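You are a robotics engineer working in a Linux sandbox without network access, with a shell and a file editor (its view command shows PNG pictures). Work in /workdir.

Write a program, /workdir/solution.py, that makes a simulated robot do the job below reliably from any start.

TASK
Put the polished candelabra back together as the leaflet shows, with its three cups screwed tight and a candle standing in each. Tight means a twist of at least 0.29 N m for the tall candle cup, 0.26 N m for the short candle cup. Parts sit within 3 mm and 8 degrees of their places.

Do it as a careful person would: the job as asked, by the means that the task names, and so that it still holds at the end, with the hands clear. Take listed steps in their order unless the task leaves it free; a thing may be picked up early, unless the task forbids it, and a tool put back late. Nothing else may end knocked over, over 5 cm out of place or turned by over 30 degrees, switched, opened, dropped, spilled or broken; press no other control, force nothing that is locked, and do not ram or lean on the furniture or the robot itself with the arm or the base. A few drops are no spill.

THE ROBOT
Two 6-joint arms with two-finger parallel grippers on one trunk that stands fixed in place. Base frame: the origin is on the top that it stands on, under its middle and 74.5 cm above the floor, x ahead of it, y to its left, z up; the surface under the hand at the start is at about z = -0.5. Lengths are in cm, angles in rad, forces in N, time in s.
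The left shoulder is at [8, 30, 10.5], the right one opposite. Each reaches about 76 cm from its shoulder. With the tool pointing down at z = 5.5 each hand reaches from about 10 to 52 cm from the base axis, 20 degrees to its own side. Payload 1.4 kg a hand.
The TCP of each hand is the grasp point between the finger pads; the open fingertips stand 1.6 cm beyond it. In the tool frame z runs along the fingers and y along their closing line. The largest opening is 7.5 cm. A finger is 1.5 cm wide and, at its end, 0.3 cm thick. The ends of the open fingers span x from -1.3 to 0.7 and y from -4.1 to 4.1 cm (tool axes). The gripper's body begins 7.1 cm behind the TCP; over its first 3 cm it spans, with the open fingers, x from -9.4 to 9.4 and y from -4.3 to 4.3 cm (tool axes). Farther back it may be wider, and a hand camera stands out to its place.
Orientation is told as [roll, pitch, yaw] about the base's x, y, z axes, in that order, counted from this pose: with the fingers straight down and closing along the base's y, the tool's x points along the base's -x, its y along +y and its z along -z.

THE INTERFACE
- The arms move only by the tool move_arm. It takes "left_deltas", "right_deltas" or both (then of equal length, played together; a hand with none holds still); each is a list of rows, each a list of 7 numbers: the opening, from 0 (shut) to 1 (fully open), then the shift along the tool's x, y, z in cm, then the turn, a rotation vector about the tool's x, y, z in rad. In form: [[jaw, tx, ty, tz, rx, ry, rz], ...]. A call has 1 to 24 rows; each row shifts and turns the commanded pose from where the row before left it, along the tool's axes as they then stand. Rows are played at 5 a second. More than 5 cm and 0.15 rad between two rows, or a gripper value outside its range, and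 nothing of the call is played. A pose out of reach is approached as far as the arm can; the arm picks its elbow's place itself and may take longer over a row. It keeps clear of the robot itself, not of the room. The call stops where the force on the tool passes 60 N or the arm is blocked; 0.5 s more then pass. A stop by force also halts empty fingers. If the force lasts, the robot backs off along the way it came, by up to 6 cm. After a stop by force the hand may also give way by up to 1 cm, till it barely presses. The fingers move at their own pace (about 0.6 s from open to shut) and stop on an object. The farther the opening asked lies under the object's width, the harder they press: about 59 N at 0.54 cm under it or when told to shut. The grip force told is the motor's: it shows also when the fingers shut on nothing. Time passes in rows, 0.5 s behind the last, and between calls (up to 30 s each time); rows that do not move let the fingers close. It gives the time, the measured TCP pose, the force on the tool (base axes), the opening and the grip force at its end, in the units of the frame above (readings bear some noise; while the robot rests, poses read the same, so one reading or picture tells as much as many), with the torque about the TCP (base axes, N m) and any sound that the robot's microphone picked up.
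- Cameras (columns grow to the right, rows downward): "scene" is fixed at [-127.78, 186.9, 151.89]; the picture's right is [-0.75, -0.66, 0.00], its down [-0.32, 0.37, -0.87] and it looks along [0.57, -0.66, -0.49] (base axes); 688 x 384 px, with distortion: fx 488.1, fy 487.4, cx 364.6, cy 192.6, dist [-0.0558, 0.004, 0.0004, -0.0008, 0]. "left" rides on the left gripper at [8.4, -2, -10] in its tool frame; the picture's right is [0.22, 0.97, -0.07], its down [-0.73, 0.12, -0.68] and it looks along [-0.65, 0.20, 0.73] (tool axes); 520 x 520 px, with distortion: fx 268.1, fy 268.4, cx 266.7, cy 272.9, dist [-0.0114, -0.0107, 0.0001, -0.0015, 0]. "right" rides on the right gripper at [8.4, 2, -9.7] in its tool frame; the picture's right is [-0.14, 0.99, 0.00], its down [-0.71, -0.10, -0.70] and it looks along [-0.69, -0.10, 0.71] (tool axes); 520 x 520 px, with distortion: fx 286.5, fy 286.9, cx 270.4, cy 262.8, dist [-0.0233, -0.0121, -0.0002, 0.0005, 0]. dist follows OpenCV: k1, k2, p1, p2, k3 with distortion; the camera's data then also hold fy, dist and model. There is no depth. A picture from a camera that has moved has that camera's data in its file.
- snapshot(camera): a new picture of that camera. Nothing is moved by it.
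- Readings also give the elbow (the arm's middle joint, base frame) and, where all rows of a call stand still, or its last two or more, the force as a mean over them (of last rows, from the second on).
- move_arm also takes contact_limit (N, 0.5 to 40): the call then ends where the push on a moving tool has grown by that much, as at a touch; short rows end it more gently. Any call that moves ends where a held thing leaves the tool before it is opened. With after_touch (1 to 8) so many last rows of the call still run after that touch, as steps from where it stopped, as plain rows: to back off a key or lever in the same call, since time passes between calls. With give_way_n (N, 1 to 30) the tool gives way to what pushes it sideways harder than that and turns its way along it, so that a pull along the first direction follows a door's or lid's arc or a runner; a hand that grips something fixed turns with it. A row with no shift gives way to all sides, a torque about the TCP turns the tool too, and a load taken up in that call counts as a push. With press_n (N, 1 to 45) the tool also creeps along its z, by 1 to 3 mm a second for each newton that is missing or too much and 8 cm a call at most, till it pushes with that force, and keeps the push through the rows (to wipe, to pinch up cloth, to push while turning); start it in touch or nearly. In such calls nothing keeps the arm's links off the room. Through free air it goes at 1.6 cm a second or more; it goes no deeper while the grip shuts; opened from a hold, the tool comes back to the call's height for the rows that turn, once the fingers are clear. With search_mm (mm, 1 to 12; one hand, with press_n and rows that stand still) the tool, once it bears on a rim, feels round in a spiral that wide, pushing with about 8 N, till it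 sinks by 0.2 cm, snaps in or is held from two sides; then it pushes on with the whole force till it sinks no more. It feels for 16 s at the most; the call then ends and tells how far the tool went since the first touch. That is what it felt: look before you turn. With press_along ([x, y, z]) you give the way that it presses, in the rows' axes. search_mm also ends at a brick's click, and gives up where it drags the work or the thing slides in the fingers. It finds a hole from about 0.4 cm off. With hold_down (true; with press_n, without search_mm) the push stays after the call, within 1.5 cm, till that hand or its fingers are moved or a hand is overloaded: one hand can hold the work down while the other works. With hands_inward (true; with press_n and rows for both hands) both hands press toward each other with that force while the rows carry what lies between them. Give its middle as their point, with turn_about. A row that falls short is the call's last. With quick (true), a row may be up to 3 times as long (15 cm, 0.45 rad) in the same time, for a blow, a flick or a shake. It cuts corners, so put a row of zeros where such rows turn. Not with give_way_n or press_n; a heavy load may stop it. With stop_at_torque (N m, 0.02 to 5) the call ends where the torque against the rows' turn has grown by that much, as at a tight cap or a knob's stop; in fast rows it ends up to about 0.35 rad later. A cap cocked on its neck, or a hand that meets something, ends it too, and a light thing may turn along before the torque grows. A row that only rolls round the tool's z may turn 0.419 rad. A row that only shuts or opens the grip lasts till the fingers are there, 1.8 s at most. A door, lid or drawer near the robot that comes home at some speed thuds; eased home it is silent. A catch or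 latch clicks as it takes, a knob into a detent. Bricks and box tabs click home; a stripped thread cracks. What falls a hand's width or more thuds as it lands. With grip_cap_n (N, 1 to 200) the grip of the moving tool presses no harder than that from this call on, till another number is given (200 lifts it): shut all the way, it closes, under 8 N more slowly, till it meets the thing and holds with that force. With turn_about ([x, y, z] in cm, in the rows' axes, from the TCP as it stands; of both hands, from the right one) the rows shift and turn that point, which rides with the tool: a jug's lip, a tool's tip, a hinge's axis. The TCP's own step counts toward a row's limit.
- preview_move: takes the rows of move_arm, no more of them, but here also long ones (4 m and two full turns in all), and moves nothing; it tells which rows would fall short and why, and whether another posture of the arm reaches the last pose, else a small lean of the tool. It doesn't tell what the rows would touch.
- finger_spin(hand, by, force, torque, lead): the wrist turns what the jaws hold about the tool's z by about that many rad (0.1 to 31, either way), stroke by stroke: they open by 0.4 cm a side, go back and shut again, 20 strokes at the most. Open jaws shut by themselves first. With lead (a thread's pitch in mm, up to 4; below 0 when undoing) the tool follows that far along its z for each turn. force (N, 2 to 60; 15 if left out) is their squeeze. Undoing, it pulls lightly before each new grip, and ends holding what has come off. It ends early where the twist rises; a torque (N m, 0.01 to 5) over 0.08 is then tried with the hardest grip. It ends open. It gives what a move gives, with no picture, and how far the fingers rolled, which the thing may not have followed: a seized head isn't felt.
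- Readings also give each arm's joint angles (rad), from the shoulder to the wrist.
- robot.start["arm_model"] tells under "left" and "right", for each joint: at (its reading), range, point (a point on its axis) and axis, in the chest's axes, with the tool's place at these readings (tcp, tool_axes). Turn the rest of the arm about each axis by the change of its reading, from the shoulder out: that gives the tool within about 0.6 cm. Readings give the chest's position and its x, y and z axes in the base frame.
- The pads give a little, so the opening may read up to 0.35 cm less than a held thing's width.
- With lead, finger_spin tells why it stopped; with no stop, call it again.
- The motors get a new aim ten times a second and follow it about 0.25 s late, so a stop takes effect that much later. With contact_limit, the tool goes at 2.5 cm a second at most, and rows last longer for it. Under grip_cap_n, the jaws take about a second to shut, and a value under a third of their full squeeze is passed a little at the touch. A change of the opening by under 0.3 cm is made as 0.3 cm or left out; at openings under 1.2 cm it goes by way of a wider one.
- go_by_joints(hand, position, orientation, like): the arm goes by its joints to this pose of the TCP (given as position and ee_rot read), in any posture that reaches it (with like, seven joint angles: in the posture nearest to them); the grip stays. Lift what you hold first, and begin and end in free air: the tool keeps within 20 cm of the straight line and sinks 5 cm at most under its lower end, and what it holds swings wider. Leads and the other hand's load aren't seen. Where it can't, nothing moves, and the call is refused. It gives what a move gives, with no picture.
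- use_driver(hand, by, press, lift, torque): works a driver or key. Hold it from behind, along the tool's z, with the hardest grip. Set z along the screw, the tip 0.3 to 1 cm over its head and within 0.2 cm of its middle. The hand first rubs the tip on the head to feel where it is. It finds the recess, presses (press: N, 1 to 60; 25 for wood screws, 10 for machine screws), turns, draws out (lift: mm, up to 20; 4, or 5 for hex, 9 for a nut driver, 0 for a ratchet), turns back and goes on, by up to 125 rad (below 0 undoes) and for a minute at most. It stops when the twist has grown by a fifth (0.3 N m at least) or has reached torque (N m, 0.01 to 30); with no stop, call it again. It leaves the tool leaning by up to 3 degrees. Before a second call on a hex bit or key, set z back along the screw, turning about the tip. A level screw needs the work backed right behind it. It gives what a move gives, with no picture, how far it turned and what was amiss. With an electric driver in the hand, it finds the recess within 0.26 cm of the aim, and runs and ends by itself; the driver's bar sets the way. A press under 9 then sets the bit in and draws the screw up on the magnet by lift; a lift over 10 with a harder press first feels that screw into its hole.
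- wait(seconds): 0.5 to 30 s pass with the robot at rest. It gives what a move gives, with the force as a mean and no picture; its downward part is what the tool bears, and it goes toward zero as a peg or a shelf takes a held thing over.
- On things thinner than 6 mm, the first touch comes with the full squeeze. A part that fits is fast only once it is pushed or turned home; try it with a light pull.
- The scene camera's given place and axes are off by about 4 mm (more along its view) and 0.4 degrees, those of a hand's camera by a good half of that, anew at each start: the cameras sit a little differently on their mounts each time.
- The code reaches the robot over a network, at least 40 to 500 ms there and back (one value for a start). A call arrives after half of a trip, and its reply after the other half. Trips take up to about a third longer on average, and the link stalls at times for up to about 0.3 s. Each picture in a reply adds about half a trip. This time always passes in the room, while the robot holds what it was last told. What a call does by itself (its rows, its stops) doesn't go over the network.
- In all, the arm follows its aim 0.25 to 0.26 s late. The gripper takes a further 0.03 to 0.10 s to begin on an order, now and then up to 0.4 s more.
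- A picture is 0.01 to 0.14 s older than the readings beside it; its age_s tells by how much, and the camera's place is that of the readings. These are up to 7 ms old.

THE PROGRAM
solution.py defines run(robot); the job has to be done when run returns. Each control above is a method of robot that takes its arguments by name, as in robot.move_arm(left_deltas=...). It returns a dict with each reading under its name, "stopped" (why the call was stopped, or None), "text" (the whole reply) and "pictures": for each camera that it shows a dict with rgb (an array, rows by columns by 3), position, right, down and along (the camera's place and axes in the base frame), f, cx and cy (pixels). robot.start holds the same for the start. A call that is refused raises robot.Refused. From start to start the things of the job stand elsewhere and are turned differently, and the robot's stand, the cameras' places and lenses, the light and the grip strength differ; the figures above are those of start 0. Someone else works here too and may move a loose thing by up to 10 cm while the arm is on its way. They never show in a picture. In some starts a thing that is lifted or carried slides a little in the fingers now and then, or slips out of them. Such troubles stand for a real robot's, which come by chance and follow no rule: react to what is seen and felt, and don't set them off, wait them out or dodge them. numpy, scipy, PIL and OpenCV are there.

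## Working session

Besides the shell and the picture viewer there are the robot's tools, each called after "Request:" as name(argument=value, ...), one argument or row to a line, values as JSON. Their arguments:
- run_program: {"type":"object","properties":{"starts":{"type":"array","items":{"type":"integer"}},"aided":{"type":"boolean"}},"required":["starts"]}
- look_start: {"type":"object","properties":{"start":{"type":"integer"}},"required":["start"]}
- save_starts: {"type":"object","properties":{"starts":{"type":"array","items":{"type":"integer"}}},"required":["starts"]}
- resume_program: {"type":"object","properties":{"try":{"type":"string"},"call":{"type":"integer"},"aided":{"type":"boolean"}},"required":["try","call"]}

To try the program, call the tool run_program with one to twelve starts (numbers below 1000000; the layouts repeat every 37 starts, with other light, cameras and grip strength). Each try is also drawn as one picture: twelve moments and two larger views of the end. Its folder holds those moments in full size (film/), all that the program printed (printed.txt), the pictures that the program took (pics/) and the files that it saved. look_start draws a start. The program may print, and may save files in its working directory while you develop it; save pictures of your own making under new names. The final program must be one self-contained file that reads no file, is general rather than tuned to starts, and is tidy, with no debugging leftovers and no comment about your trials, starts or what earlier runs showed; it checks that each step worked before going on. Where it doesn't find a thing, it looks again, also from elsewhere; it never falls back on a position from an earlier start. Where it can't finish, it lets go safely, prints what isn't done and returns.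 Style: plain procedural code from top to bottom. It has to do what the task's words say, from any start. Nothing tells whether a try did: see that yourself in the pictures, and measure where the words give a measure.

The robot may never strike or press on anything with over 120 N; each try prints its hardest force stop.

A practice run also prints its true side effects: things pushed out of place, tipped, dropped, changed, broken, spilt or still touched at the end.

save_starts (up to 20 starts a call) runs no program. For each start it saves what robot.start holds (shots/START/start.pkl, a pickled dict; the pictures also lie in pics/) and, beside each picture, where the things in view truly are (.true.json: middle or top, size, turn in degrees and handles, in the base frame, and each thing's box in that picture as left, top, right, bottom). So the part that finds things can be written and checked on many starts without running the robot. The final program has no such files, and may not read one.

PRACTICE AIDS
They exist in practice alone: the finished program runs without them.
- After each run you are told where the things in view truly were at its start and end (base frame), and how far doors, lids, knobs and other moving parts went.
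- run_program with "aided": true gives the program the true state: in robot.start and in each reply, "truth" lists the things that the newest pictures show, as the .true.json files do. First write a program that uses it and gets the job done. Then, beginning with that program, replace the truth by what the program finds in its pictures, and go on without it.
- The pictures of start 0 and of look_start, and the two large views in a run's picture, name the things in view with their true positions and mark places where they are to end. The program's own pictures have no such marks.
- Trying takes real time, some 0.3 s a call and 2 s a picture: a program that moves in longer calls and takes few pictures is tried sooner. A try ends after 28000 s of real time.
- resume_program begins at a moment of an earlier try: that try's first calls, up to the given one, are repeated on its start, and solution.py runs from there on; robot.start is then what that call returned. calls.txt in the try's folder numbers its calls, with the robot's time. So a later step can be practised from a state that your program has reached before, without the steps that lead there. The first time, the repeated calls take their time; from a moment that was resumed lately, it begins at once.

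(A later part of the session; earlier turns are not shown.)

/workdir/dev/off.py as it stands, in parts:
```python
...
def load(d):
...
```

Request:
run_program(
  starts=[15,16,17,18,19,20],
  aided=true,
)

```text
start 15: the program ran to its end; ended at 1392 s after 1080 calls; force stops 0; side effects: none; picture: runs/027_start15/film.png
truly, at the start (base frame, cm): turned stem middle [27.3, 2.5, 3.2], turned 114.0 degrees; scrolled arm middle [38.7, 18.5, 1.5], turned -157.0 degrees; short striped candle middle [43.4, -20.0, 6.1], turned -123.0 degrees; drip pan middle [34.0, -13.8, 0.9], turned 73.0 degrees; short striped candle middle [42.8, -25.3, 6.1], turned -100.0 degrees; drip pan middle [36.6, -20.8, 0.9], turned 34.0 degrees; short striped candle middle [42.2, -30.6, 6.1], turned 16.0 degrees; tall candle cup middle [20.6, -3.8, 3.0], turned 114.0 degrees; short candle cup middle [25.2, 24.6, 1.7], turned -111.0 degrees; short candle cup middle [28.7, -30.7, 1.7], turned 147.0 degrees; green project board middle [36.1, 0.3, 1.1], turned -97.0 degrees; candelabra foot middle [36.1, 0.3, 6.0], turned -97.0 degrees; yellow t-shirt middle [19.5, -56.1, 1.7], its own corners (two of the hem, then the upper outer ends) [[14.2, -57.9, -0.2], [20.0, -55.6, -0.4], [22.0, -62.7, -0.4], [16.5, -44.2, -0.4]], the middle of its top edge [24.5, -53.2, -0.3], 22% lying open; candelabra leaflet middle [65.2, 0.2, 12.7], turned -98.0 degrees; tumbler middle [38.0, 72.6, 21.3], turned 173.0 degrees
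truly, at the end (base frame, cm): turned stem middle [35.7, 0.6, 6.3], turned 113.0 degrees; scrolled arm middle [35.7, 0.7, 10.4], turned 69.0 degrees; short striped candle middle [38.7, 8.7, 18.2], turned -57.0 degrees; drip pan middle [38.8, 8.7, 11.0], turned 63.0 degrees; short striped candle middle [35.7, 0.6, 19.3], turned 3.0 degrees; drip pan middle [32.7, -7.3, 11.0], turned 121.0 degrees; short striped candle middle [32.7, -7.2, 18.2], turned 53.0 degrees; tall candle cup middle [35.7, 0.7, 13.0], turned 26.0 degrees; short candle cup middle [38.7, 8.7, 12.6], turned -157.0 degrees; short candle cup middle [32.7, -7.2, 12.6], turned -69.0 degrees
Taking a new look: the stem is no longer where it was

start 16: the program ran to its end; ended at 1734 s after 1239 calls; force stops 0; side effects: none; picture: runs/027_start16/film.png
truly, at the start (base frame, cm): turned stem middle [14.7, 1.7, 2.8], turned 116.0 degrees; scrolled arm middle [40.8, 15.9, 1.9], turned 92.0 degrees; short striped candle middle [41.8, -23.3, 6.4], turned -59.0 degrees; drip pan middle [32.5, 5.3, 1.3], turned -110.0 degrees; short striped candle middle [41.6, -28.5, 6.4], turned 83.0 degrees; drip pan middle [35.4, -25.7, 1.3], turned -54.0 degrees; short striped candle middle [41.4, -33.7, 6.4], turned -14.0 degrees; tall candle cup middle [16.8, -24.7, 3.3], turned 67.0 degrees; short candle cup middle [26.5, 13.9, 2.1], turned 168.0 degrees; short candle cup middle [17.2, -31.5, 2.1], turned -91.0 degrees; green project board middle [33.0, -4.2, 1.5], turned -92.0 degrees; candelabra foot middle [33.0, -4.2, 6.3], turned -92.0 degrees; candelabra leaflet middle [61.2, -7.4, 13.2], turned -95.0 degrees; yellow t-shirt middle [21.2, -61.8, 2.1], its own corners (two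 of the hem, then the upper outer ends) [[16.1, -64.0, 0.2], [21.6, -61.2, 0.1], [24.2, -68.1, 0.0], [17.2, -50.2, 0.1]], the middle of its top edge [25.9, -58.4, 0.1], 22% lying open
truly, at the end (base frame, cm): turned stem middle [33.3, -3.9, 6.6], turned 98.0 degrees; scrolled arm middle [33.2, -3.9, 10.6], turned 81.0 degrees; short striped candle middle [34.5, 4.3, 18.2], turned 7.0 degrees; drip pan middle [34.6, 4.2, 11.1], turned 64.0 degrees; short striped candle middle [33.2, -3.9, 19.3], turned -169.0 degrees; drip pan middle [32.0, -12.2, 11.1], turned 22.0 degrees; short striped candle middle [31.9, -12.1, 18.2], turned 28.0 degrees; tall candle cup middle [33.2, -3.9, 13.1], turned 137.0 degrees; short candle cup middle [34.5, 4.3, 12.7], turned 140.0 degrees; short candle cup middle [32.0, -12.1, 12.7], turned -151.0 degrees
truly, parts that move: citrus press lever turns from 0 (shut) to 62 (open) degrees: 2.2 at the start, 2.2 to 2.2 on the way, 2.2 at the end
Taking a new look: a move was stopped: stopped in row 5 (left hand): the held thing left the tool; the commanded pose is now the measured one
Taking a new look: a move was stopped: stopped in row 5 (left hand): the held thing left the tool; the commanded pose is now the measured one

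start 17: the program ran to its end; ended at 690 s after 290 calls; force stops 0; side effects: none; picture: runs/027_start17/film.png
truly, at the start (base frame, cm): turned stem middle [21.1, 41.8, 3.8], turned -173.0 degrees; scrolled arm middle [39.6, 56.5, 2.1], turned 50.0 degrees; short striped candle middle [43.5, 14.3, 6.8], turned 158.0 degrees; drip pan middle [32.8, 44.5, 1.5], turned -91.0 degrees; short striped candle middle [43.7, 8.9, 6.8], turned 59.0 degrees; drip pan middle [31.0, 22.3, 1.5], turned -11.0 degrees; short striped candle middle [43.8, 3.5, 6.8], turned 6.0 degrees; tall candle cup middle [5.5, 11.9, 2.7], turned 160.0 degrees; short candle cup middle [19.2, 52.5, 2.3], turned -165.0 degrees; short candle cup middle [18.5, 27.5, 2.3], turned 66.0 degrees; yellow t-shirt middle [24.7, -24.4, 2.2], its own corners (two of the hem, then the upper outer ends) [[19.8, -26.8, 0.3], [25.1, -23.8, 0.2], [28.2, -30.5, 0.1], [20.1, -13.0, 0.1]], the middle of its top edge [29.2, -20.8, 0.2], 22% lying open; candelabra foot middle [33.2, 33.9, 6.7], turned -89.0 degrees; green project board middle [33.2, 33.9, 1.6], turned -89.0 degrees
truly, at the end (base frame, cm): turned stem middle [21.1, 41.8, 3.8], turned -173.0 degrees; scrolled arm middle [39.6, 56.5, 2.1], turned 50.0 degrees; short striped candle middle [43.5, 14.3, 6.8], turned 158.0 degrees; drip pan middle [32.8, 44.5, 1.5], turned -91.0 degrees; short striped candle middle [43.7, 8.9, 6.8], turned 59.0 degrees; drip pan middle [31.0, 22.3, 1.5], turned -11.0 degrees; short striped candle middle [43.8, 3.5, 6.8], turned 6.0 degrees; tall candle cup middle [5.5, 11.9, 2.7], turned 160.0 degrees; short candle cup middle [19.2, 52.5, 2.3], turned -165.0 degrees; short candle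 cup middle [18.5, 27.5, 2.3], turned 66.0 degrees; candelabra foot middle [33.2, 33.9, 6.7], turned -89.0 degrees
Taking a new look: not all parts were found
Taking a new look: the stem is no longer where it was
Taking a new look: the stem is no longer where it was
Taking a new look: no stem was found
Taking a new look: the foot of the candelabra is not to be seen
Not done: stem, arm, tall cup, left pan, right pan, left cup, right cup, left candle, middle candle, right candle

start 18: the program ran to its end; ended at 1299 s after 1013 calls; force stops 0; side effects: none; picture: runs/027_start18/film.png
truly, at the start (base frame, cm): turned stem middle [27.3, 10.0, 2.7], turned 178.0 degrees; scrolled arm middle [44.4, 18.4, 1.0], turned 95.0 degrees; short striped candle middle [40.7, -18.3, 5.6], turned -154.0 degrees; drip pan middle [37.8, 22.2, 0.5], turned -116.0 degrees; short striped candle middle [40.4, -23.5, 5.6], turned -135.0 degrees; drip pan middle [46.3, -0.9, 0.5], turned -73.0 degrees; short striped candle middle [40.0, -28.6, 5.6], turned 155.0 degrees; tall candle cup middle [9.3, -0.8, 1.6], turned 161.0 degrees; short candle cup middle [28.6, 24.0, 1.3], turned 17.0 degrees; short candle cup middle [21.5, -24.0, 1.3], turned -118.0 degrees; candelabra foot middle [32.7, 1.1, 5.4], turned -94.0 degrees; candelabra leaflet middle [61.2, -5.7, 12.3], turned -94.0 degrees; green project board middle [32.7, 1.1, 0.6], turned -94.0 degrees; yellow t-shirt middle [18.7, -56.1, 1.3], its own corners (two of the hem, then the upper outer ends) [[13.6, -58.0, -0.6], [19.2, -55.5, -0.8], [21.6, -62.5, -0.8], [15.2, -44.3, -0.8]], the middle of its top edge [23.6, -52.9, -0.7], 22% lying open
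truly, at the end (base frame, cm): turned stem middle [32.6, 1.4, 5.7], turned 167.0 degrees; scrolled arm middle [32.7, 1.4, 9.7], turned 76.0 degrees; short striped candle middle [34.7, 9.4, 17.3], turned -87.0 degrees; drip pan middle [34.7, 9.3, 10.2], turned -146.0 degrees; short striped candle middle [32.6, 1.4, 18.3], turned -67.0 degrees; drip pan middle [30.7, -6.6, 10.2], turned -57.0 degrees; short striped candle middle [30.7, -6.6, 17.3], turned -171.0 degrees; tall candle cup middle [32.7, 1.4, 12.2], turned 109.0 degrees; short candle cup middle [34.7, 9.4, 11.8], turned 145.0 degrees; short candle cup middle [30.7, -6.6, 11.8], turned -110.0 degrees

start 19: the program ran to its end; ended at 1555 s after 1101 calls; force stops 0; side effects: none; picture: runs/027_start19/film.png
truly, at the start (base frame, cm): turned stem middle [19.0, -4.1, 3.5], turned 136.0 degrees; scrolled arm middle [44.1, 19.0, 1.8], turned 93.0 degrees; short striped candle middle [44.6, -22.7, 6.4], turned 120.0 degrees; drip pan middle [32.3, 6.7, 1.2], turned 44.0 degrees; short striped candle middle [44.6, -28.0, 6.4], turned 8.0 degrees; drip pan middle [47.0, -12.9, 1.2], turned -64.0 degrees; short striped candle middle [44.5, -33.3, 6.4], turned 155.0 degrees; tall candle cup middle [26.8, -34.3, 3.2], turned 142.0 degrees; short candle cup middle [23.8, 27.2, 2.0], turned -172.0 degrees; short candle cup middle [15.6, -25.1, 1.1], turned -173.0 degrees; green project board middle [35.0, -3.5, 1.4], turned -90.0 degrees; candelabra foot middle [35.0, -3.5, 6.2], turned -90.0 degrees; candelabra leaflet middle [63.1, -3.6, 13.0], turned -90.0 degrees; yellow t-shirt middle [25.0, -61.5, 2.0], its own corners (two of the hem, then the upper outer ends) [[20.0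, -63.8, 0.1], [25.4, -60.9, -0.1], [28.3, -67.7, -0.1], [20.7, -50.0, -0.1]], the middle of its top edge [29.6, -58.0, 0.0], 22% lying open; tumbler middle [28.7, 68.5, 21.7], turned 180.0 degrees
truly, at the end (base frame, cm): turned stem middle [35.8, -3.4, 6.6], turned 133.0 degrees; scrolled arm middle [35.7, -3.3, 10.6], turned 78.0 degrees; short striped candle middle [37.4, 5.0, 18.4], turned -174.0 degrees; drip pan middle [37.4, 4.9, 11.2], turned 31.0 degrees; short striped candle middle [35.7, -3.3, 19.4], turned 66.0 degrees; drip pan middle [33.9, -11.6, 11.2], turned 2.0 degrees; short striped candle middle [33.9, -11.6, 18.4], turned -171.0 degrees; tall candle cup middle [35.7, -3.3, 13.2], turned 1.0 degrees; short candle cup middle [37.4, 5.0, 12.8], turned -51.0 degrees; short candle cup middle [34.0, -11.6, 12.8], turned 24.0 degrees; tumbler middle [28.7, 68.5, 21.7], turned 180.0 degrees
truly, parts that move: citrus press lever turns from 0 (shut) to 62 (open) degrees: 1 at the start, 1 to 1 on the way, 1 at the end

start 20: the program ran to its end; ended at 1429 s after 1023 calls; force stops 0; side effects: none; picture: runs/027_start20/film.png
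truly, at the start (base frame, cm): turned stem middle [23.0, 10.2, 2.9], turned 124.0 degrees; scrolled arm middle [49.5, 10.2, 1.2], turned 79.0 degrees; short striped candle middle [40.5, -24.5, 5.7], turned -93.0 degrees; drip pan middle [45.2, -10.7, 0.6], turned 85.0 degrees; short striped candle middle [39.4, -29.4, 5.7], turned 84.0 degrees; drip pan middle [34.2, -21.8, 0.6], turned 57.0 degrees; short striped candle middle [38.2, -34.4, 5.7], turned 127.0 degrees; tall candle cup middle [22.2, -27.1, 2.6], turned 143.0 degrees; short candle cup middle [31.4, 24.5, 1.4], turned 15.0 degrees; short candle cup middle [17.8, -1.5, 1.1], turned 66.0 degrees; green project board middle [35.7, -4.2, 0.8], turned -103.0 degrees; candelabra foot middle [35.7, -4.2, 5.5], turned -103.0 degrees; candelabra leaflet middle [63.3, -11.5, 12.5], turned -105.0 degrees; yellow t-shirt middle [12.9, -58.5, 1.4], its own corners (two of the hem, then the upper outer ends) [[7.5, -59.6, -0.5], [13.5, -58.0, -0.6], [14.7, -65.3, -0.7], [11.3, -46.3, -0.6]], the middle of its top edge [18.2, -56.1, -0.6], 22% lying open
truly, at the end (base frame, cm): turned stem middle [35.6, -4.3, 5.8], turned 115.0 degrees; scrolled arm middle [35.7, -4.2, 9.7], turned 62.0 degrees; short striped candle middle [39.4, 3.0, 17.3], turned -28.0 degrees; drip pan middle [39.5, 3.1, 10.3], turned 100.0 degrees; short striped candle middle [35.7, -4.3, 18.3], turned -167.0 degrees; drip pan middle [31.9, -11.5, 10.3], turned 149.0 degrees; tall candle cup middle [35.7, -4.3, 12.3], turned -162.0 degrees; short candle cup middle [39.5, 3.0, 11.9], turned 65.0 degrees
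```

```bash
cd /workdir/dev; ./ev 027
```

```text
== 027_start15
42 TROUBLE stem the stem is no longer where it was 
1080 END [] ['stem']
== 027_start16
106 SAID stopped in row 5 (left hand): the held thing left the tool
106 TROUBLE arm a move was stopped: stopped in row 5 (left hand): the held thing left the tool
428 suppressed there is no free way for the right arm
458 SAID stopped in row 5 (left hand): the held thing left the tool
458 TROUBLE left pan a move was stopped: stopped in row 5 (left hand): the held thing left the tool
1239 END [] ['arm', 'left pan']
== 027_start17
38 TROUBLE survey not all parts were found 
75 TROUBLE stem the stem is no longer where it was 
221 TROUBLE stem no stem was found 
290 TROUBLE stem the foot of the candelabra is not to be seen 
290 END ['stem', 'arm', 'tall cup', 'left pan', 'right pan', 'left cup', 'right cup', 'left candle', 'middle candle', 'right candle'] ['survey', 'stem
== 027_start18
1013 END [] None
== 027_start19
1101 END [] None
== 027_start20
1023 END [] None
```

View /workdir/runs/027_start17/film.png

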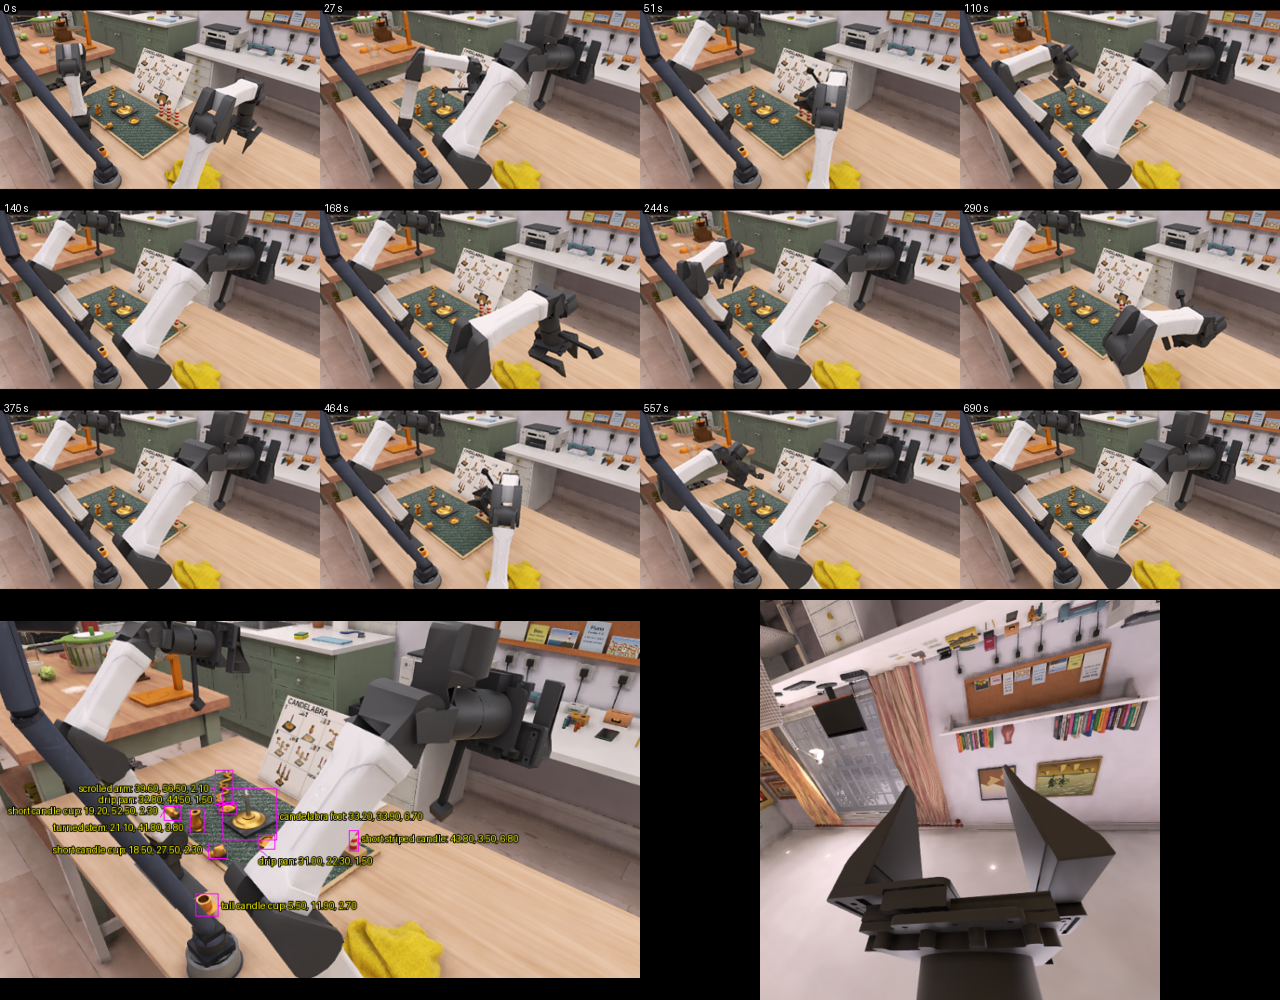

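```bash
cd /workdir/dev; for r in ../runs/027* ../runs/022_start1?; do grep -E '  arm \[' $r/log.txt | tail -1 | sed 's/.*\] \[/[/' | tr '\n' ' '; grep -E 'TRUE.*arm.*foot' $r/log.txt | tail -1 | sed 's/.*TRUE//; s/\[[^]]*\]//g'; done; ls ../runs/027_start17/pics | head -5; cat ../runs/027_start17/pics/000_scene.json | head -c 700; python3 - <<'E'
import json,glob
for f in sorted(glob.glob('/workdir/runs/027*/pics/000_scene.json')): d=json.load(open(f)); print(f.split('/')[3],d['position'],d['along'])
E
```

```text
[-0.   0.  -1.3]  right candle  y53.0 t0 arm  y69.0 t0 foot  y-109.0 t0
[ 0.  -0.   0.4]  right candle  y28.0 t0 arm  y81.0 t0 foot  y-100.0 t0
[0.  0.  1.9]  right candle  y-171.0 t0 arm  y76.0 t0 foot  y-106.0 t0
[-0.   0.  -0.5]  right candle  y-171.0 t0 arm  y78.0 t0 foot  y-102.0 t0
[-0.  -0.  -0.1]  right candle  y-145.0 t0 arm  y62.0 t0 foot  y-118.0 t0
[-0.   0.  -3.6]  right candle  y-179.0 t0 arm  y-96.0 t0 foot  y-97.0 t0
[ 0.  -0.  -3.6]  right candle  y48.0 t0 arm  y-101.0 t0 foot  y-101.0 t0
[ 0.   0.  -1.1]  right candle  y-50.0 t0 arm  y91.0 t0 foot  y-88.0 t0
000_left.json
000_left.png
000_right.json
000_right.png
000_scene.json
{"position": [-23.96, -54.32, 70.62], "right": [0.7191, -0.6949, 0.0], "down": [-0.3551, -0.3674, -0.8596], "along": [0.5973, 0.6182, -0.511], "f": 464.4, "cx": 348.2, "cy": 192.0, "fy": 464.3, "dist": [-0.0558, 0.0165, -0.0012, 0.0006, 0], "model": "radial", "age_s": 0.064}027_start15 [-2.36, 22.62, 129.01] [0.2939, -0.1982, -0.9351]
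027_start16 [7.8, 18.62, 101.28] [0.2258, -0.2951, -0.9284]
027_start17 [-23.96, -54.32, 70.62] [0.5973, 0.6182, -0.511]
027_start18 [7.06, 5.12, 99.59] [0.2255, -0.0487, -0.973]
027_start19 [-26.7, 71.21, 103.2] [0.4562, -0.5575, -0.6936]
027_start20 [-4.68, 56.59, 73.62] [0.4036, -0.6436, -0.6504]
```

```bash
cd /workdir; wc -l dev/src/*.py; cat dev/src/a_kin.py dev/src/b_cal.py dev/src/c_shape.py
```

```text
  192 dev/src/a_kin.py
  121 dev/src/b_cal.py
   86 dev/src/c_shape.py
   56 dev/src/d_models.py
  200 dev/src/e_see.py
  212 dev/src/f_find.py
  146 dev/src/g_room.py
  180 dev/src/h_move.py
  149 dev/src/i_grip.py
  211 dev/src/j_fetch.py
  253 dev/src/k_mount.py
  193 dev/src/l_run.py
 1999 total
"""Puts the candelabra together: stem, arm, tall cup, drip pans, short cups, candles.

Lengths are in cm and angles in rad. A pose is a pair (position, rotation matrix) in the base frame.
"""
from collections import Counter
from contextlib import suppress
from functools import cache
from itertools import islice

import cv2
import numpy as np
from scipy import ndimage
from scipy.sparse.csgraph import dijkstra
from scipy.spatial import ConvexHull
from scipy.spatial.distance import cdist
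from scipy.spatial.transform import Rotation


class Trouble(Exception):
    """A step did not go as planned."""


class NoWay(Trouble):
    """An arm has no free way to a pose, and has not moved."""


# ---------------------------------------------------------------- geometry

UP = np.array([0.0, 0.0, 1.0])
DOWN = np.diag([-1.0, 1.0, -1.0])


def norm(v):
    return np.linalg.norm(v, axis=-1)


def unit(v):
    v = np.asarray(v, float)
    return v / np.maximum(norm(v), 1e-9)[..., None]


def turn(vector):
    return Rotation.from_rotvec(vector).as_matrix()


def turn_vector(R):
    return Rotation.from_matrix(R).as_rotvec()


def about(axis, angle):
    """Rotations about the x (0), y (1) or z (2) axis."""
    angle = np.asarray(angle, float)
    R = np.zeros(angle.shape + (3, 3))
    j, k = (axis + 1) % 3, (axis + 2) % 3
    R[..., axis, axis] = 1
    R[..., j, j] = R[..., k, k] = np.cos(angle)
    R[..., k, j] = np.sin(angle)
    R[..., j, k] = -np.sin(angle)
    return R


def inverse(R):
    return np.swapaxes(R, -1, -2)


def angle_between(a, b):
    return np.arccos(np.clip((unit(a) * unit(b)).sum(-1), -1, 1))


def swing(a, b):
    """The shortest rotation that takes direction a to direction b."""
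    return turn(unit(np.cross(a, b) + [1e-12, 0, 0]) * angle_between(a, b))


def heading(v):
    return np.arctan2(v[..., 1], v[..., 0])


def wrap(angle, period=2 * np.pi):
    return (angle + period / 2) % period - period / 2


def grid(*axes):
    return [g.ravel() for g in np.meshgrid(*axes, indexing='ij')]


# ---------------------------------------------------------------- the arms

SIDE = {'left': 1.0, 'right': -1.0}
OTHER = {'left': 'right', 'right': 'left'}
UPPER_ARM, FOREARM, FOREARM_BEND, WRIST = 26.40, 25.226, 0.2403, 7.40
TCP_FROM_WRIST = np.array([4.40, 0.0, 16.63])
JOINT_LOW = np.array([-2.5, -1.536, 0.035, -1.536, -1.536, -2.059])
JOINT_HIGH = np.array([2.5, 2.059, 3.054, 1.536, 1.536, 2.059])

# What the readings miss, for each arm: six joint offsets, six joint flexes (per N m),
# the shift and turn of the camera on its bracket, and a shift and turn of the whole arm.
ERROR_MEAN = np.r_[np.zeros(6), np.radians([0, 0.04, 0.06, 0.22, 0.6, 0.1]), np.zeros(12)]
ERROR_SPREAD = np.r_[np.radians([3, 0.7, 0.7, 3, 3, 3, 0.01, 0.03, 0.05, 0.12, 0.25, 0.4]),
                     0.3, 0.25, 0.3, np.radians([0.25, 0.25, 0.25]), 1.5, 1.5, 1.5, np.radians([0.3, 0.3, 0.01])]
ERROR = {hand: ERROR_MEAN.copy() for hand in SIDE}
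MOUNT = {}


def shoulder(hand):
    return np.array([6.0, 30.0 * SIDE[hand], 10.5])


def mirrored(hand, q):
    """Joint angles of the right arm, for either arm."""
    s = -SIDE[hand]
    return np.asarray(q) * [s, 1, 1, 1, s, s]


def forward(hand, q):
    """Tool position, tool rotation and the places of the joints."""
    a = np.moveaxis(np.asarray(q, float), -1, 0)
    out = np.stack([np.cos(a[0]), np.sin(a[0]), 0 * a[0]], -1)
    pitch = a[1] + a[2] + a[3]
    joints = [shoulder(hand) + 2 * out]
    for length, lean in (UPPER_ARM, a[1]), (FOREARM, a[1] + a[2] - FOREARM_BEND), (WRIST, pitch):
        joints.append(joints[-1] + length * (np.sin(lean)[..., None] * out + np.cos(lean)[..., None] * UP))
    R = about(2, a[0]) @ about(1, pitch - np.pi) @ about(0, -a[4]) @ DOWN @ about(2, a[5])
    return joints[-1] + R @ TCP_FROM_WRIST, R, np.stack(joints, -2)


def backward(hand, p, R):
    """Joint angles for a tool pose; out of reach, the elbow comes out straight."""
    w = p - R @ TCP_FROM_WRIST - shoulder(hand)
    M = about(2, -heading(w)) @ R @ DOWN
    pitch = np.arctan2(M[..., 0, 2], M[..., 2, 2]) + np.pi
    r = norm(w[..., :2]) - 2 - WRIST * np.sin(pitch)
    z = w[..., 2] - WRIST * np.cos(pitch)
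    bend = np.arccos(np.clip((r * r + z * z - UPPER_ARM ** 2 - FOREARM ** 2) / (2 * UPPER_ARM * FOREARM), -1, 1))
    lean = np.arctan2(r, z) - np.arctan2(FOREARM * np.sin(bend), UPPER_ARM + FOREARM * np.cos(bend))
    elbow = bend + FOREARM_BEND
    return np.stack([heading(w), lean, elbow, pitch - lean - elbow, np.arcsin(np.clip(M[..., 1, 2], -1, 1)),
                     -np.arctan2(M[..., 1, 0], M[..., 1, 1])], -1)


def gravity_torques(hand, q):
    _, R, joints = forward(hand, q)
    j = np.moveaxis(joints, -2, 0)
    masses = [((j[0] + j[1]) / 2, 1.47), ((j[1] + j[2]) / 2, 0.98), (0.3 * j[2] + 0.7 * j[3], 0.47),
              (j[3] + R @ [0, 0, 2.0], 0.4), (j[3] + R @ [1.5, 0, 8.0], 0.75)]
    across = about(2, q[..., 0])[..., 1]
    axes = [across, across, across, (R @ about(2, -q[..., 5]))[..., 0], R[..., 2]]
    torques = np.zeros(q.shape)
    for k, axis in enumerate(axes):
        lever = sum((centre - j[min(k, 3)]) * mass for centre, mass in masses[k:])
        torques[..., k + 1] = 0.0981 * (lever[..., 0] * axis[..., 1] - lever[..., 1] * axis[..., 0])
    return torques


def joint_errors(hand, q, error):
    return error[:6] + error[6:12] * gravity_torques(hand, q)


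def link_angles(hand, p, R):
    """The angles at which the links truly stand with the tool at a pose."""
    lean = turn(ERROR[hand][21:])
    return backward(hand, (p - ERROR[hand][18:21] - shoulder(hand)) @ lean + shoulder(hand), lean.T @ R)


def motor_angles(hand, p, R):
    """What the motors have to read for the tool to be truly at a pose."""
    q = link_angles(hand, p, R)
    return q - joint_errors(hand, q - ERROR[hand][:6], ERROR[hand])


def true_pose(hand, q):
    p, R, _ = forward(hand, q + joint_errors(hand, q, ERROR[hand]))
    lean = turn(ERROR[hand][21:])
    return (p - shoulder(hand)) @ lean.T + shoulder(hand) + ERROR[hand][18:21], lean @ R


def joint_margin(hand, p, R):
    """How far the joints stay from their ends and from a straight elbow; below 0 out of reach."""
    q = link_angles(hand, p, R)
    both = np.stack([q, q - ERROR[hand][:6]])
    return np.minimum(np.minimum(both - JOINT_LOW, JOINT_HIGH - both).min(-1).min(0), (q[..., 2] - 0.55) / 2)


def camera_pose(hand, p, R, error):
    return p + R @ (MOUNT[hand][0] + error[12:15]), R @ turn(error[15:18]) @ MOUNT[hand][1]


def read_pose(reply, hand):
    R = Rotation.from_euler('xyz', reply[hand + '_ee_rot']).as_matrix() @ DOWN
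    return np.array(reply[hand + '_position'], float), R


# ---------------------------------------------------------------- pictures and calibration

def picture_axes(picture):
    return Rotation.from_matrix(np.c_[picture['right'], picture['down'], picture['along']]).as_matrix()


def note_mount(reply, hand):
    p, R = read_pose(reply, hand)
    picture = reply['pictures'][hand]
    MOUNT[hand] = R.T @ (picture['position'] - p), R.T @ picture_axes(picture)


def make_view(hand, picture, width):
    """A hand's picture without distortion, with the true poses of its camera and tool."""
    lens = np.array([[picture['f'], 0, picture['cx']], [0, picture.get('fy', picture['f']), picture['cy']], [0, 0, 1]])
    distortion, size = np.array(picture.get('dist', np.zeros(5)), float), picture['rgb'].shape[1::-1]
    K = cv2.getOptimalNewCameraMatrix(lens, distortion, size, 0)[0]
    maps = cv2.initUndistortRectifyMap(lens, distortion, None, K, size, cv2.CV_32FC1)
    R = picture_axes(picture) @ MOUNT[hand][1].T
    view = {'hand': hand, 'K': K, 'width': width, 'q': backward(hand, picture['position'] - R @ MOUNT[hand][0], R),
            'rgb': cv2.remap(np.ascontiguousarray(picture['rgb']), *maps, cv2.INTER_CUBIC,
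                             borderMode=cv2.BORDER_REPLICATE)}
    place_view(view, np.zeros(6))
    return view


def place_view(view, play):
    view['play'] = play
    view['tool'] = true_pose(view['hand'], view['q'] + play)
    view['p'], view['R'] = camera_pose(view['hand'], *view['tool'], ERROR[view['hand']])


def project(view, points):
    """Pixels and depths of points."""
    c = (points - view['p']) @ view['R'] @ view['K'].T
    return c[..., :2] / np.maximum(c[..., 2:], 0.3), c[..., 2]


def rays(view, pixels):
    """Directions of pixels, in the camera's axes."""
    return unit(np.c_[pixels, np.ones(len(pixels))] @ np.linalg.inv(view['K']).T)


def matched_rays(views):
    """For each two views that overlap: their numbers and the rays to the spots that both show."""
    sift = cv2.SIFT_create(contrastThreshold=0.012, nfeatures=2500)
    spots, looks, pairs = [], [], []
    for view in views:
        grey = cv2.cvtColor(view['rgb'], cv2.COLOR_RGB2GRAY)
        keys, look = sift.detectAndCompute(cv2.normalize(grey, None, 0, 255, cv2.NORM_MINMAX), None)
        spots.append(rays(view, np.array([key.pt for key in keys]) - 0.25))
        looks.append(np.sqrt(look / np.maximum(look.sum(1, keepdims=True), 1)))
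    for i, first in enumerate(views):
        for j, second in enumerate(views[:i]):
            alike = looks[i] @ looks[j].T
            own, partner = np.arange(len(alike)), alike.argmax(1)
            best, mutual = alike[own, partner], alike.argmax(0)[partner] == own
            alike[own, partner] = 0
            a, b = spots[i], spots[j][partner]
            miss = np.cross(a @ first['R'].T, b @ second['R'].T) @ unit(first['p'] - second['p'])
            keep = mutual & (1 - best < 0.65 * (1 - alike.max(1))) & (np.abs(miss) < 0.2) & (norm(a - b) > 0.02)
            if keep.sum() < 20:
                continue
            a, b = a[keep], b[keep]
            _, inliers = cv2.findEssentialMat(a[:, :2] / a[:, 2:], b[:, :2] / b[:, 2:], np.eye(3), cv2.RANSAC,
                                              0.999, 0.004)
            if inliers is not None and np.count_nonzero(inliers) >= 15:
                pairs.append((i, j, a[inliers[:, 0] > 0], b[inliers[:, 0] > 0]))
    return pairs


def camera_slopes(view, play):
    """How a view's camera shifts and turns with its arm's errors (24) and the play of its joints (6)."""
    hand = view['hand']
    q = view['q'] + play
    steps = np.vstack([np.zeros(6), 1e-5 * np.eye(6)])
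    p, R = camera_pose(hand, *true_pose(hand, q + steps), ERROR[hand])
    joints = np.c_[p[1:] - p[0], turn_vector(R[1:] @ R[0].T)].T / 1e-5
    return np.c_[joints, joints * gravity_torques(hand, q), np.kron(np.eye(2), view['tool'][1]),
                 np.eye(6, 3), np.c_[np.cross(np.eye(3), p[0] - shoulder(hand)), np.eye(3)].T], joints


def calibrate(views):
    """Finds the arms' errors that make the rays of matched spots meet. Gives the typical miss in rad."""
    pairs = matched_rays(views)
    n = len(views)
    mean = np.r_[ERROR_MEAN, ERROR_MEAN, np.zeros(6 * n)]
    trust = 1 / np.r_[ERROR_SPREAD, ERROR_SPREAD, np.tile(np.radians([0.06, 0.04, 0.04, 0.08, 0.1, 0.12]), n)] ** 2
    x = mean.copy()
    for step in range(26):
        ERROR['left'], ERROR['right'] = x[:24].copy(), x[24:48].copy()
        slopes = np.zeros((6 * n, len(x)))
        for k, view in enumerate(views):
            own, arm = slice(48 + 6 * k, 54 + 6 * k), slice(0, 24) if view['hand'] == 'left' else slice(24, 48)
            place_view(view, x[own])
            slopes[6 * k:6 * k + 6, arm], slopes[6 * k:6 * k + 6, own] = camera_slopes(view, x[own])
        H, g, misses = np.zeros((6 * n, 6 * n)), np.zeros(6 * n), [[1.0]]
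        for k, view in enumerate(views):
            # The fingertips are never far from where they are read; that ties the pictures to the base frame.
            J = np.c_[np.eye(3), np.cross(np.eye(3), view['tool'][0] - view['p']).T]
            H[6 * k:6 * k + 6, 6 * k:6 * k + 6] = J.T @ J
            g[6 * k:6 * k + 6] = J.T @ (view['tool'][0] - forward(view['hand'], view['q'])[0])
        tolerance = max(0.0012, 0.06 * 0.75 ** step)
        for i, j, a, b in pairs:
            a, b, t = a @ views[i]['R'].T, b @ views[j]['R'].T, views[i]['p'] - views[j]['p']
            ab, bt, ta = np.cross(a, b), np.cross(b, t), np.cross(t, a)
            size = np.hypot(norm(bt), norm(ta))
            miss = ab @ t / size
            grow = (miss / size)[:, None]
            shift = ab - grow * (np.cross(a, ta) + np.cross(bt, b))
            J = np.c_[shift, np.cross(a, bt) - grow * (a @ t)[:, None] * ta,
                      -shift, np.cross(b, ta) + grow * (b @ t)[:, None] * bt] / size[:, None]
            weight = min(1.0, 60 / len(miss)) / (tolerance ** 2 + miss ** 2)
            index = np.r_[6 * i:6 * i + 6, 6 * j:6 * j + 6]
            H[np.ix_(index, index)] += J.T @ (J * weight[:, None])
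            g[index] += J.T @ (weight * miss)
            misses.append(np.abs(miss))
        x -= np.linalg.solve(slopes.T @ H @ slopes + np.diag(trust), slopes.T @ g + trust * (x - mean))
    return np.median(np.concatenate(misses))


# ---------------------------------------------------------------- shapes
# A shape is a union of convex pieces. A thing is a shape with a place 'p', a rotation 'R' and a 'size'.

BRASS, RED, STEEL, DARK, WAX, WOOD, PAPER = range(7)


def circle(radius, z, x=0.0, sides=32):
    a = np.arange(sides) * 2 * np.pi / sides
    radius *= 2 / (1 + np.cos(np.pi / sides))
    return np.c_[x + radius * np.cos(a), radius * np.sin(a), np.full(sides, z)]


def rectangle(half_x, half_y, z):
    return np.array([[half_x, half_y, z], [-half_x, half_y, z], [-half_x, -half_y, z], [half_x, -half_y, z]])


def block(low, high, material):
    return [(np.array(grid(*zip(low, high)), float).T, material)]


def lathe(profile, material, x=0.0):
    """The convex pieces of a turned part, from its (radius, height) pairs."""
    runs = [[profile[0]]]
    for before, (r, z), after in zip(profile, profile[1:], profile[2:] + [None]):
        runs[-1].append((r, z))
        if after and (r - before[0]) * (after[1] - z) < (z - before[1]) * (after[0] - r):
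            runs.append([(r, z)])
    return [(np.vstack([circle(r, z, x) for r, z in run]), material) for run in runs if run[-1][1] > run[0][1]]


def tube(path, radius, material):
    pieces = []
    for a, b in zip(np.array(path[:-1], float), np.array(path[1:], float)):
        ring = circle(radius, 0, sides=16) @ swing(UP, b - a).T
        pieces.append((np.vstack([ring + a, ring + b]), material))
    return pieces


def make_shape(pieces, marks=(), spacing=0.22):
    """Face planes for casting rays, and points along the edges for outlines.

    Marks are level loops on top faces or on the underside, such as holes, each with the material that lies around it.
    """
    planes, edges = [], []
    for corners, material in pieces:
        hull = ConvexHull(corners)
        faces = hull.equations
        planes.append(np.unique(faces.round(4), axis=0))
        for i, k in zip(*np.nonzero(hull.neighbors > np.arange(len(faces))[:, None])):
            j = hull.neighbors[i, k]
            if faces[i, :3] @ faces[j, :3] < 0.99999:
                a, b = corners[np.delete(hull.simplices[i], k)]
                edges.append((a, b, faces[i], faces[j], faces[i, :3] + faces[j, :3], material, 0))
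    for loop, material in marks:
        for a, b in zip(loop, np.roll(loop, -1, 0)):
            edges.append((a, b, [0, 0, 1 if a[2] else -1, -a[2] - 1], [0, 0, 0, -1], np.cross(UP, b - a), material, 1))
    rows = []
    for a, b, *rest in edges:
        count = max(1, round(norm(b - a) / spacing))
        rows += [np.hstack([a + (b - a) * (k + 0.5) / count, (b - a) / count, *rest]) for k in range(count)]
    rows = np.array(rows)
    corners = np.vstack([corners for corners, _ in pieces + list(marks)])
    middle = (corners.min(0) + corners.max(0)) / 2
    return {'planes': np.vstack(planes), 'starts': np.cumsum([0] + [len(p) for p in planes[:-1]]),
            'materials': np.array([material for _, material in pieces]),
            'middle': middle, 'half': corners.max(0) - middle, 'radius': norm(corners - middle).max(),
            'points': rows[:, :3], 'steps': rows[:, 3:6], 'faces': rows[:, 6:14].reshape(-1, 2, 4),
            'outward': unit(rows[:, 14:17]), 'material': rows[:, 17].astype(int), 'mark': rows[:, 18] > 0}


def make_thing(kind, p, R, size=1.0):
    return {'kind': kind, 'p': np.array(p, float), 'R': np.array(R, float), 'size': size}


def to_world(thing, points):
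    return thing['p'] + thing['size'] * np.asarray(points, float) @ thing['R'].T


def to_local(thing, points):
    return (points - thing['p']) @ thing['R'] / thing['size']


def middle_of(thing):
    return to_world(thing, SHAPES[thing['kind']]['middle'])
```

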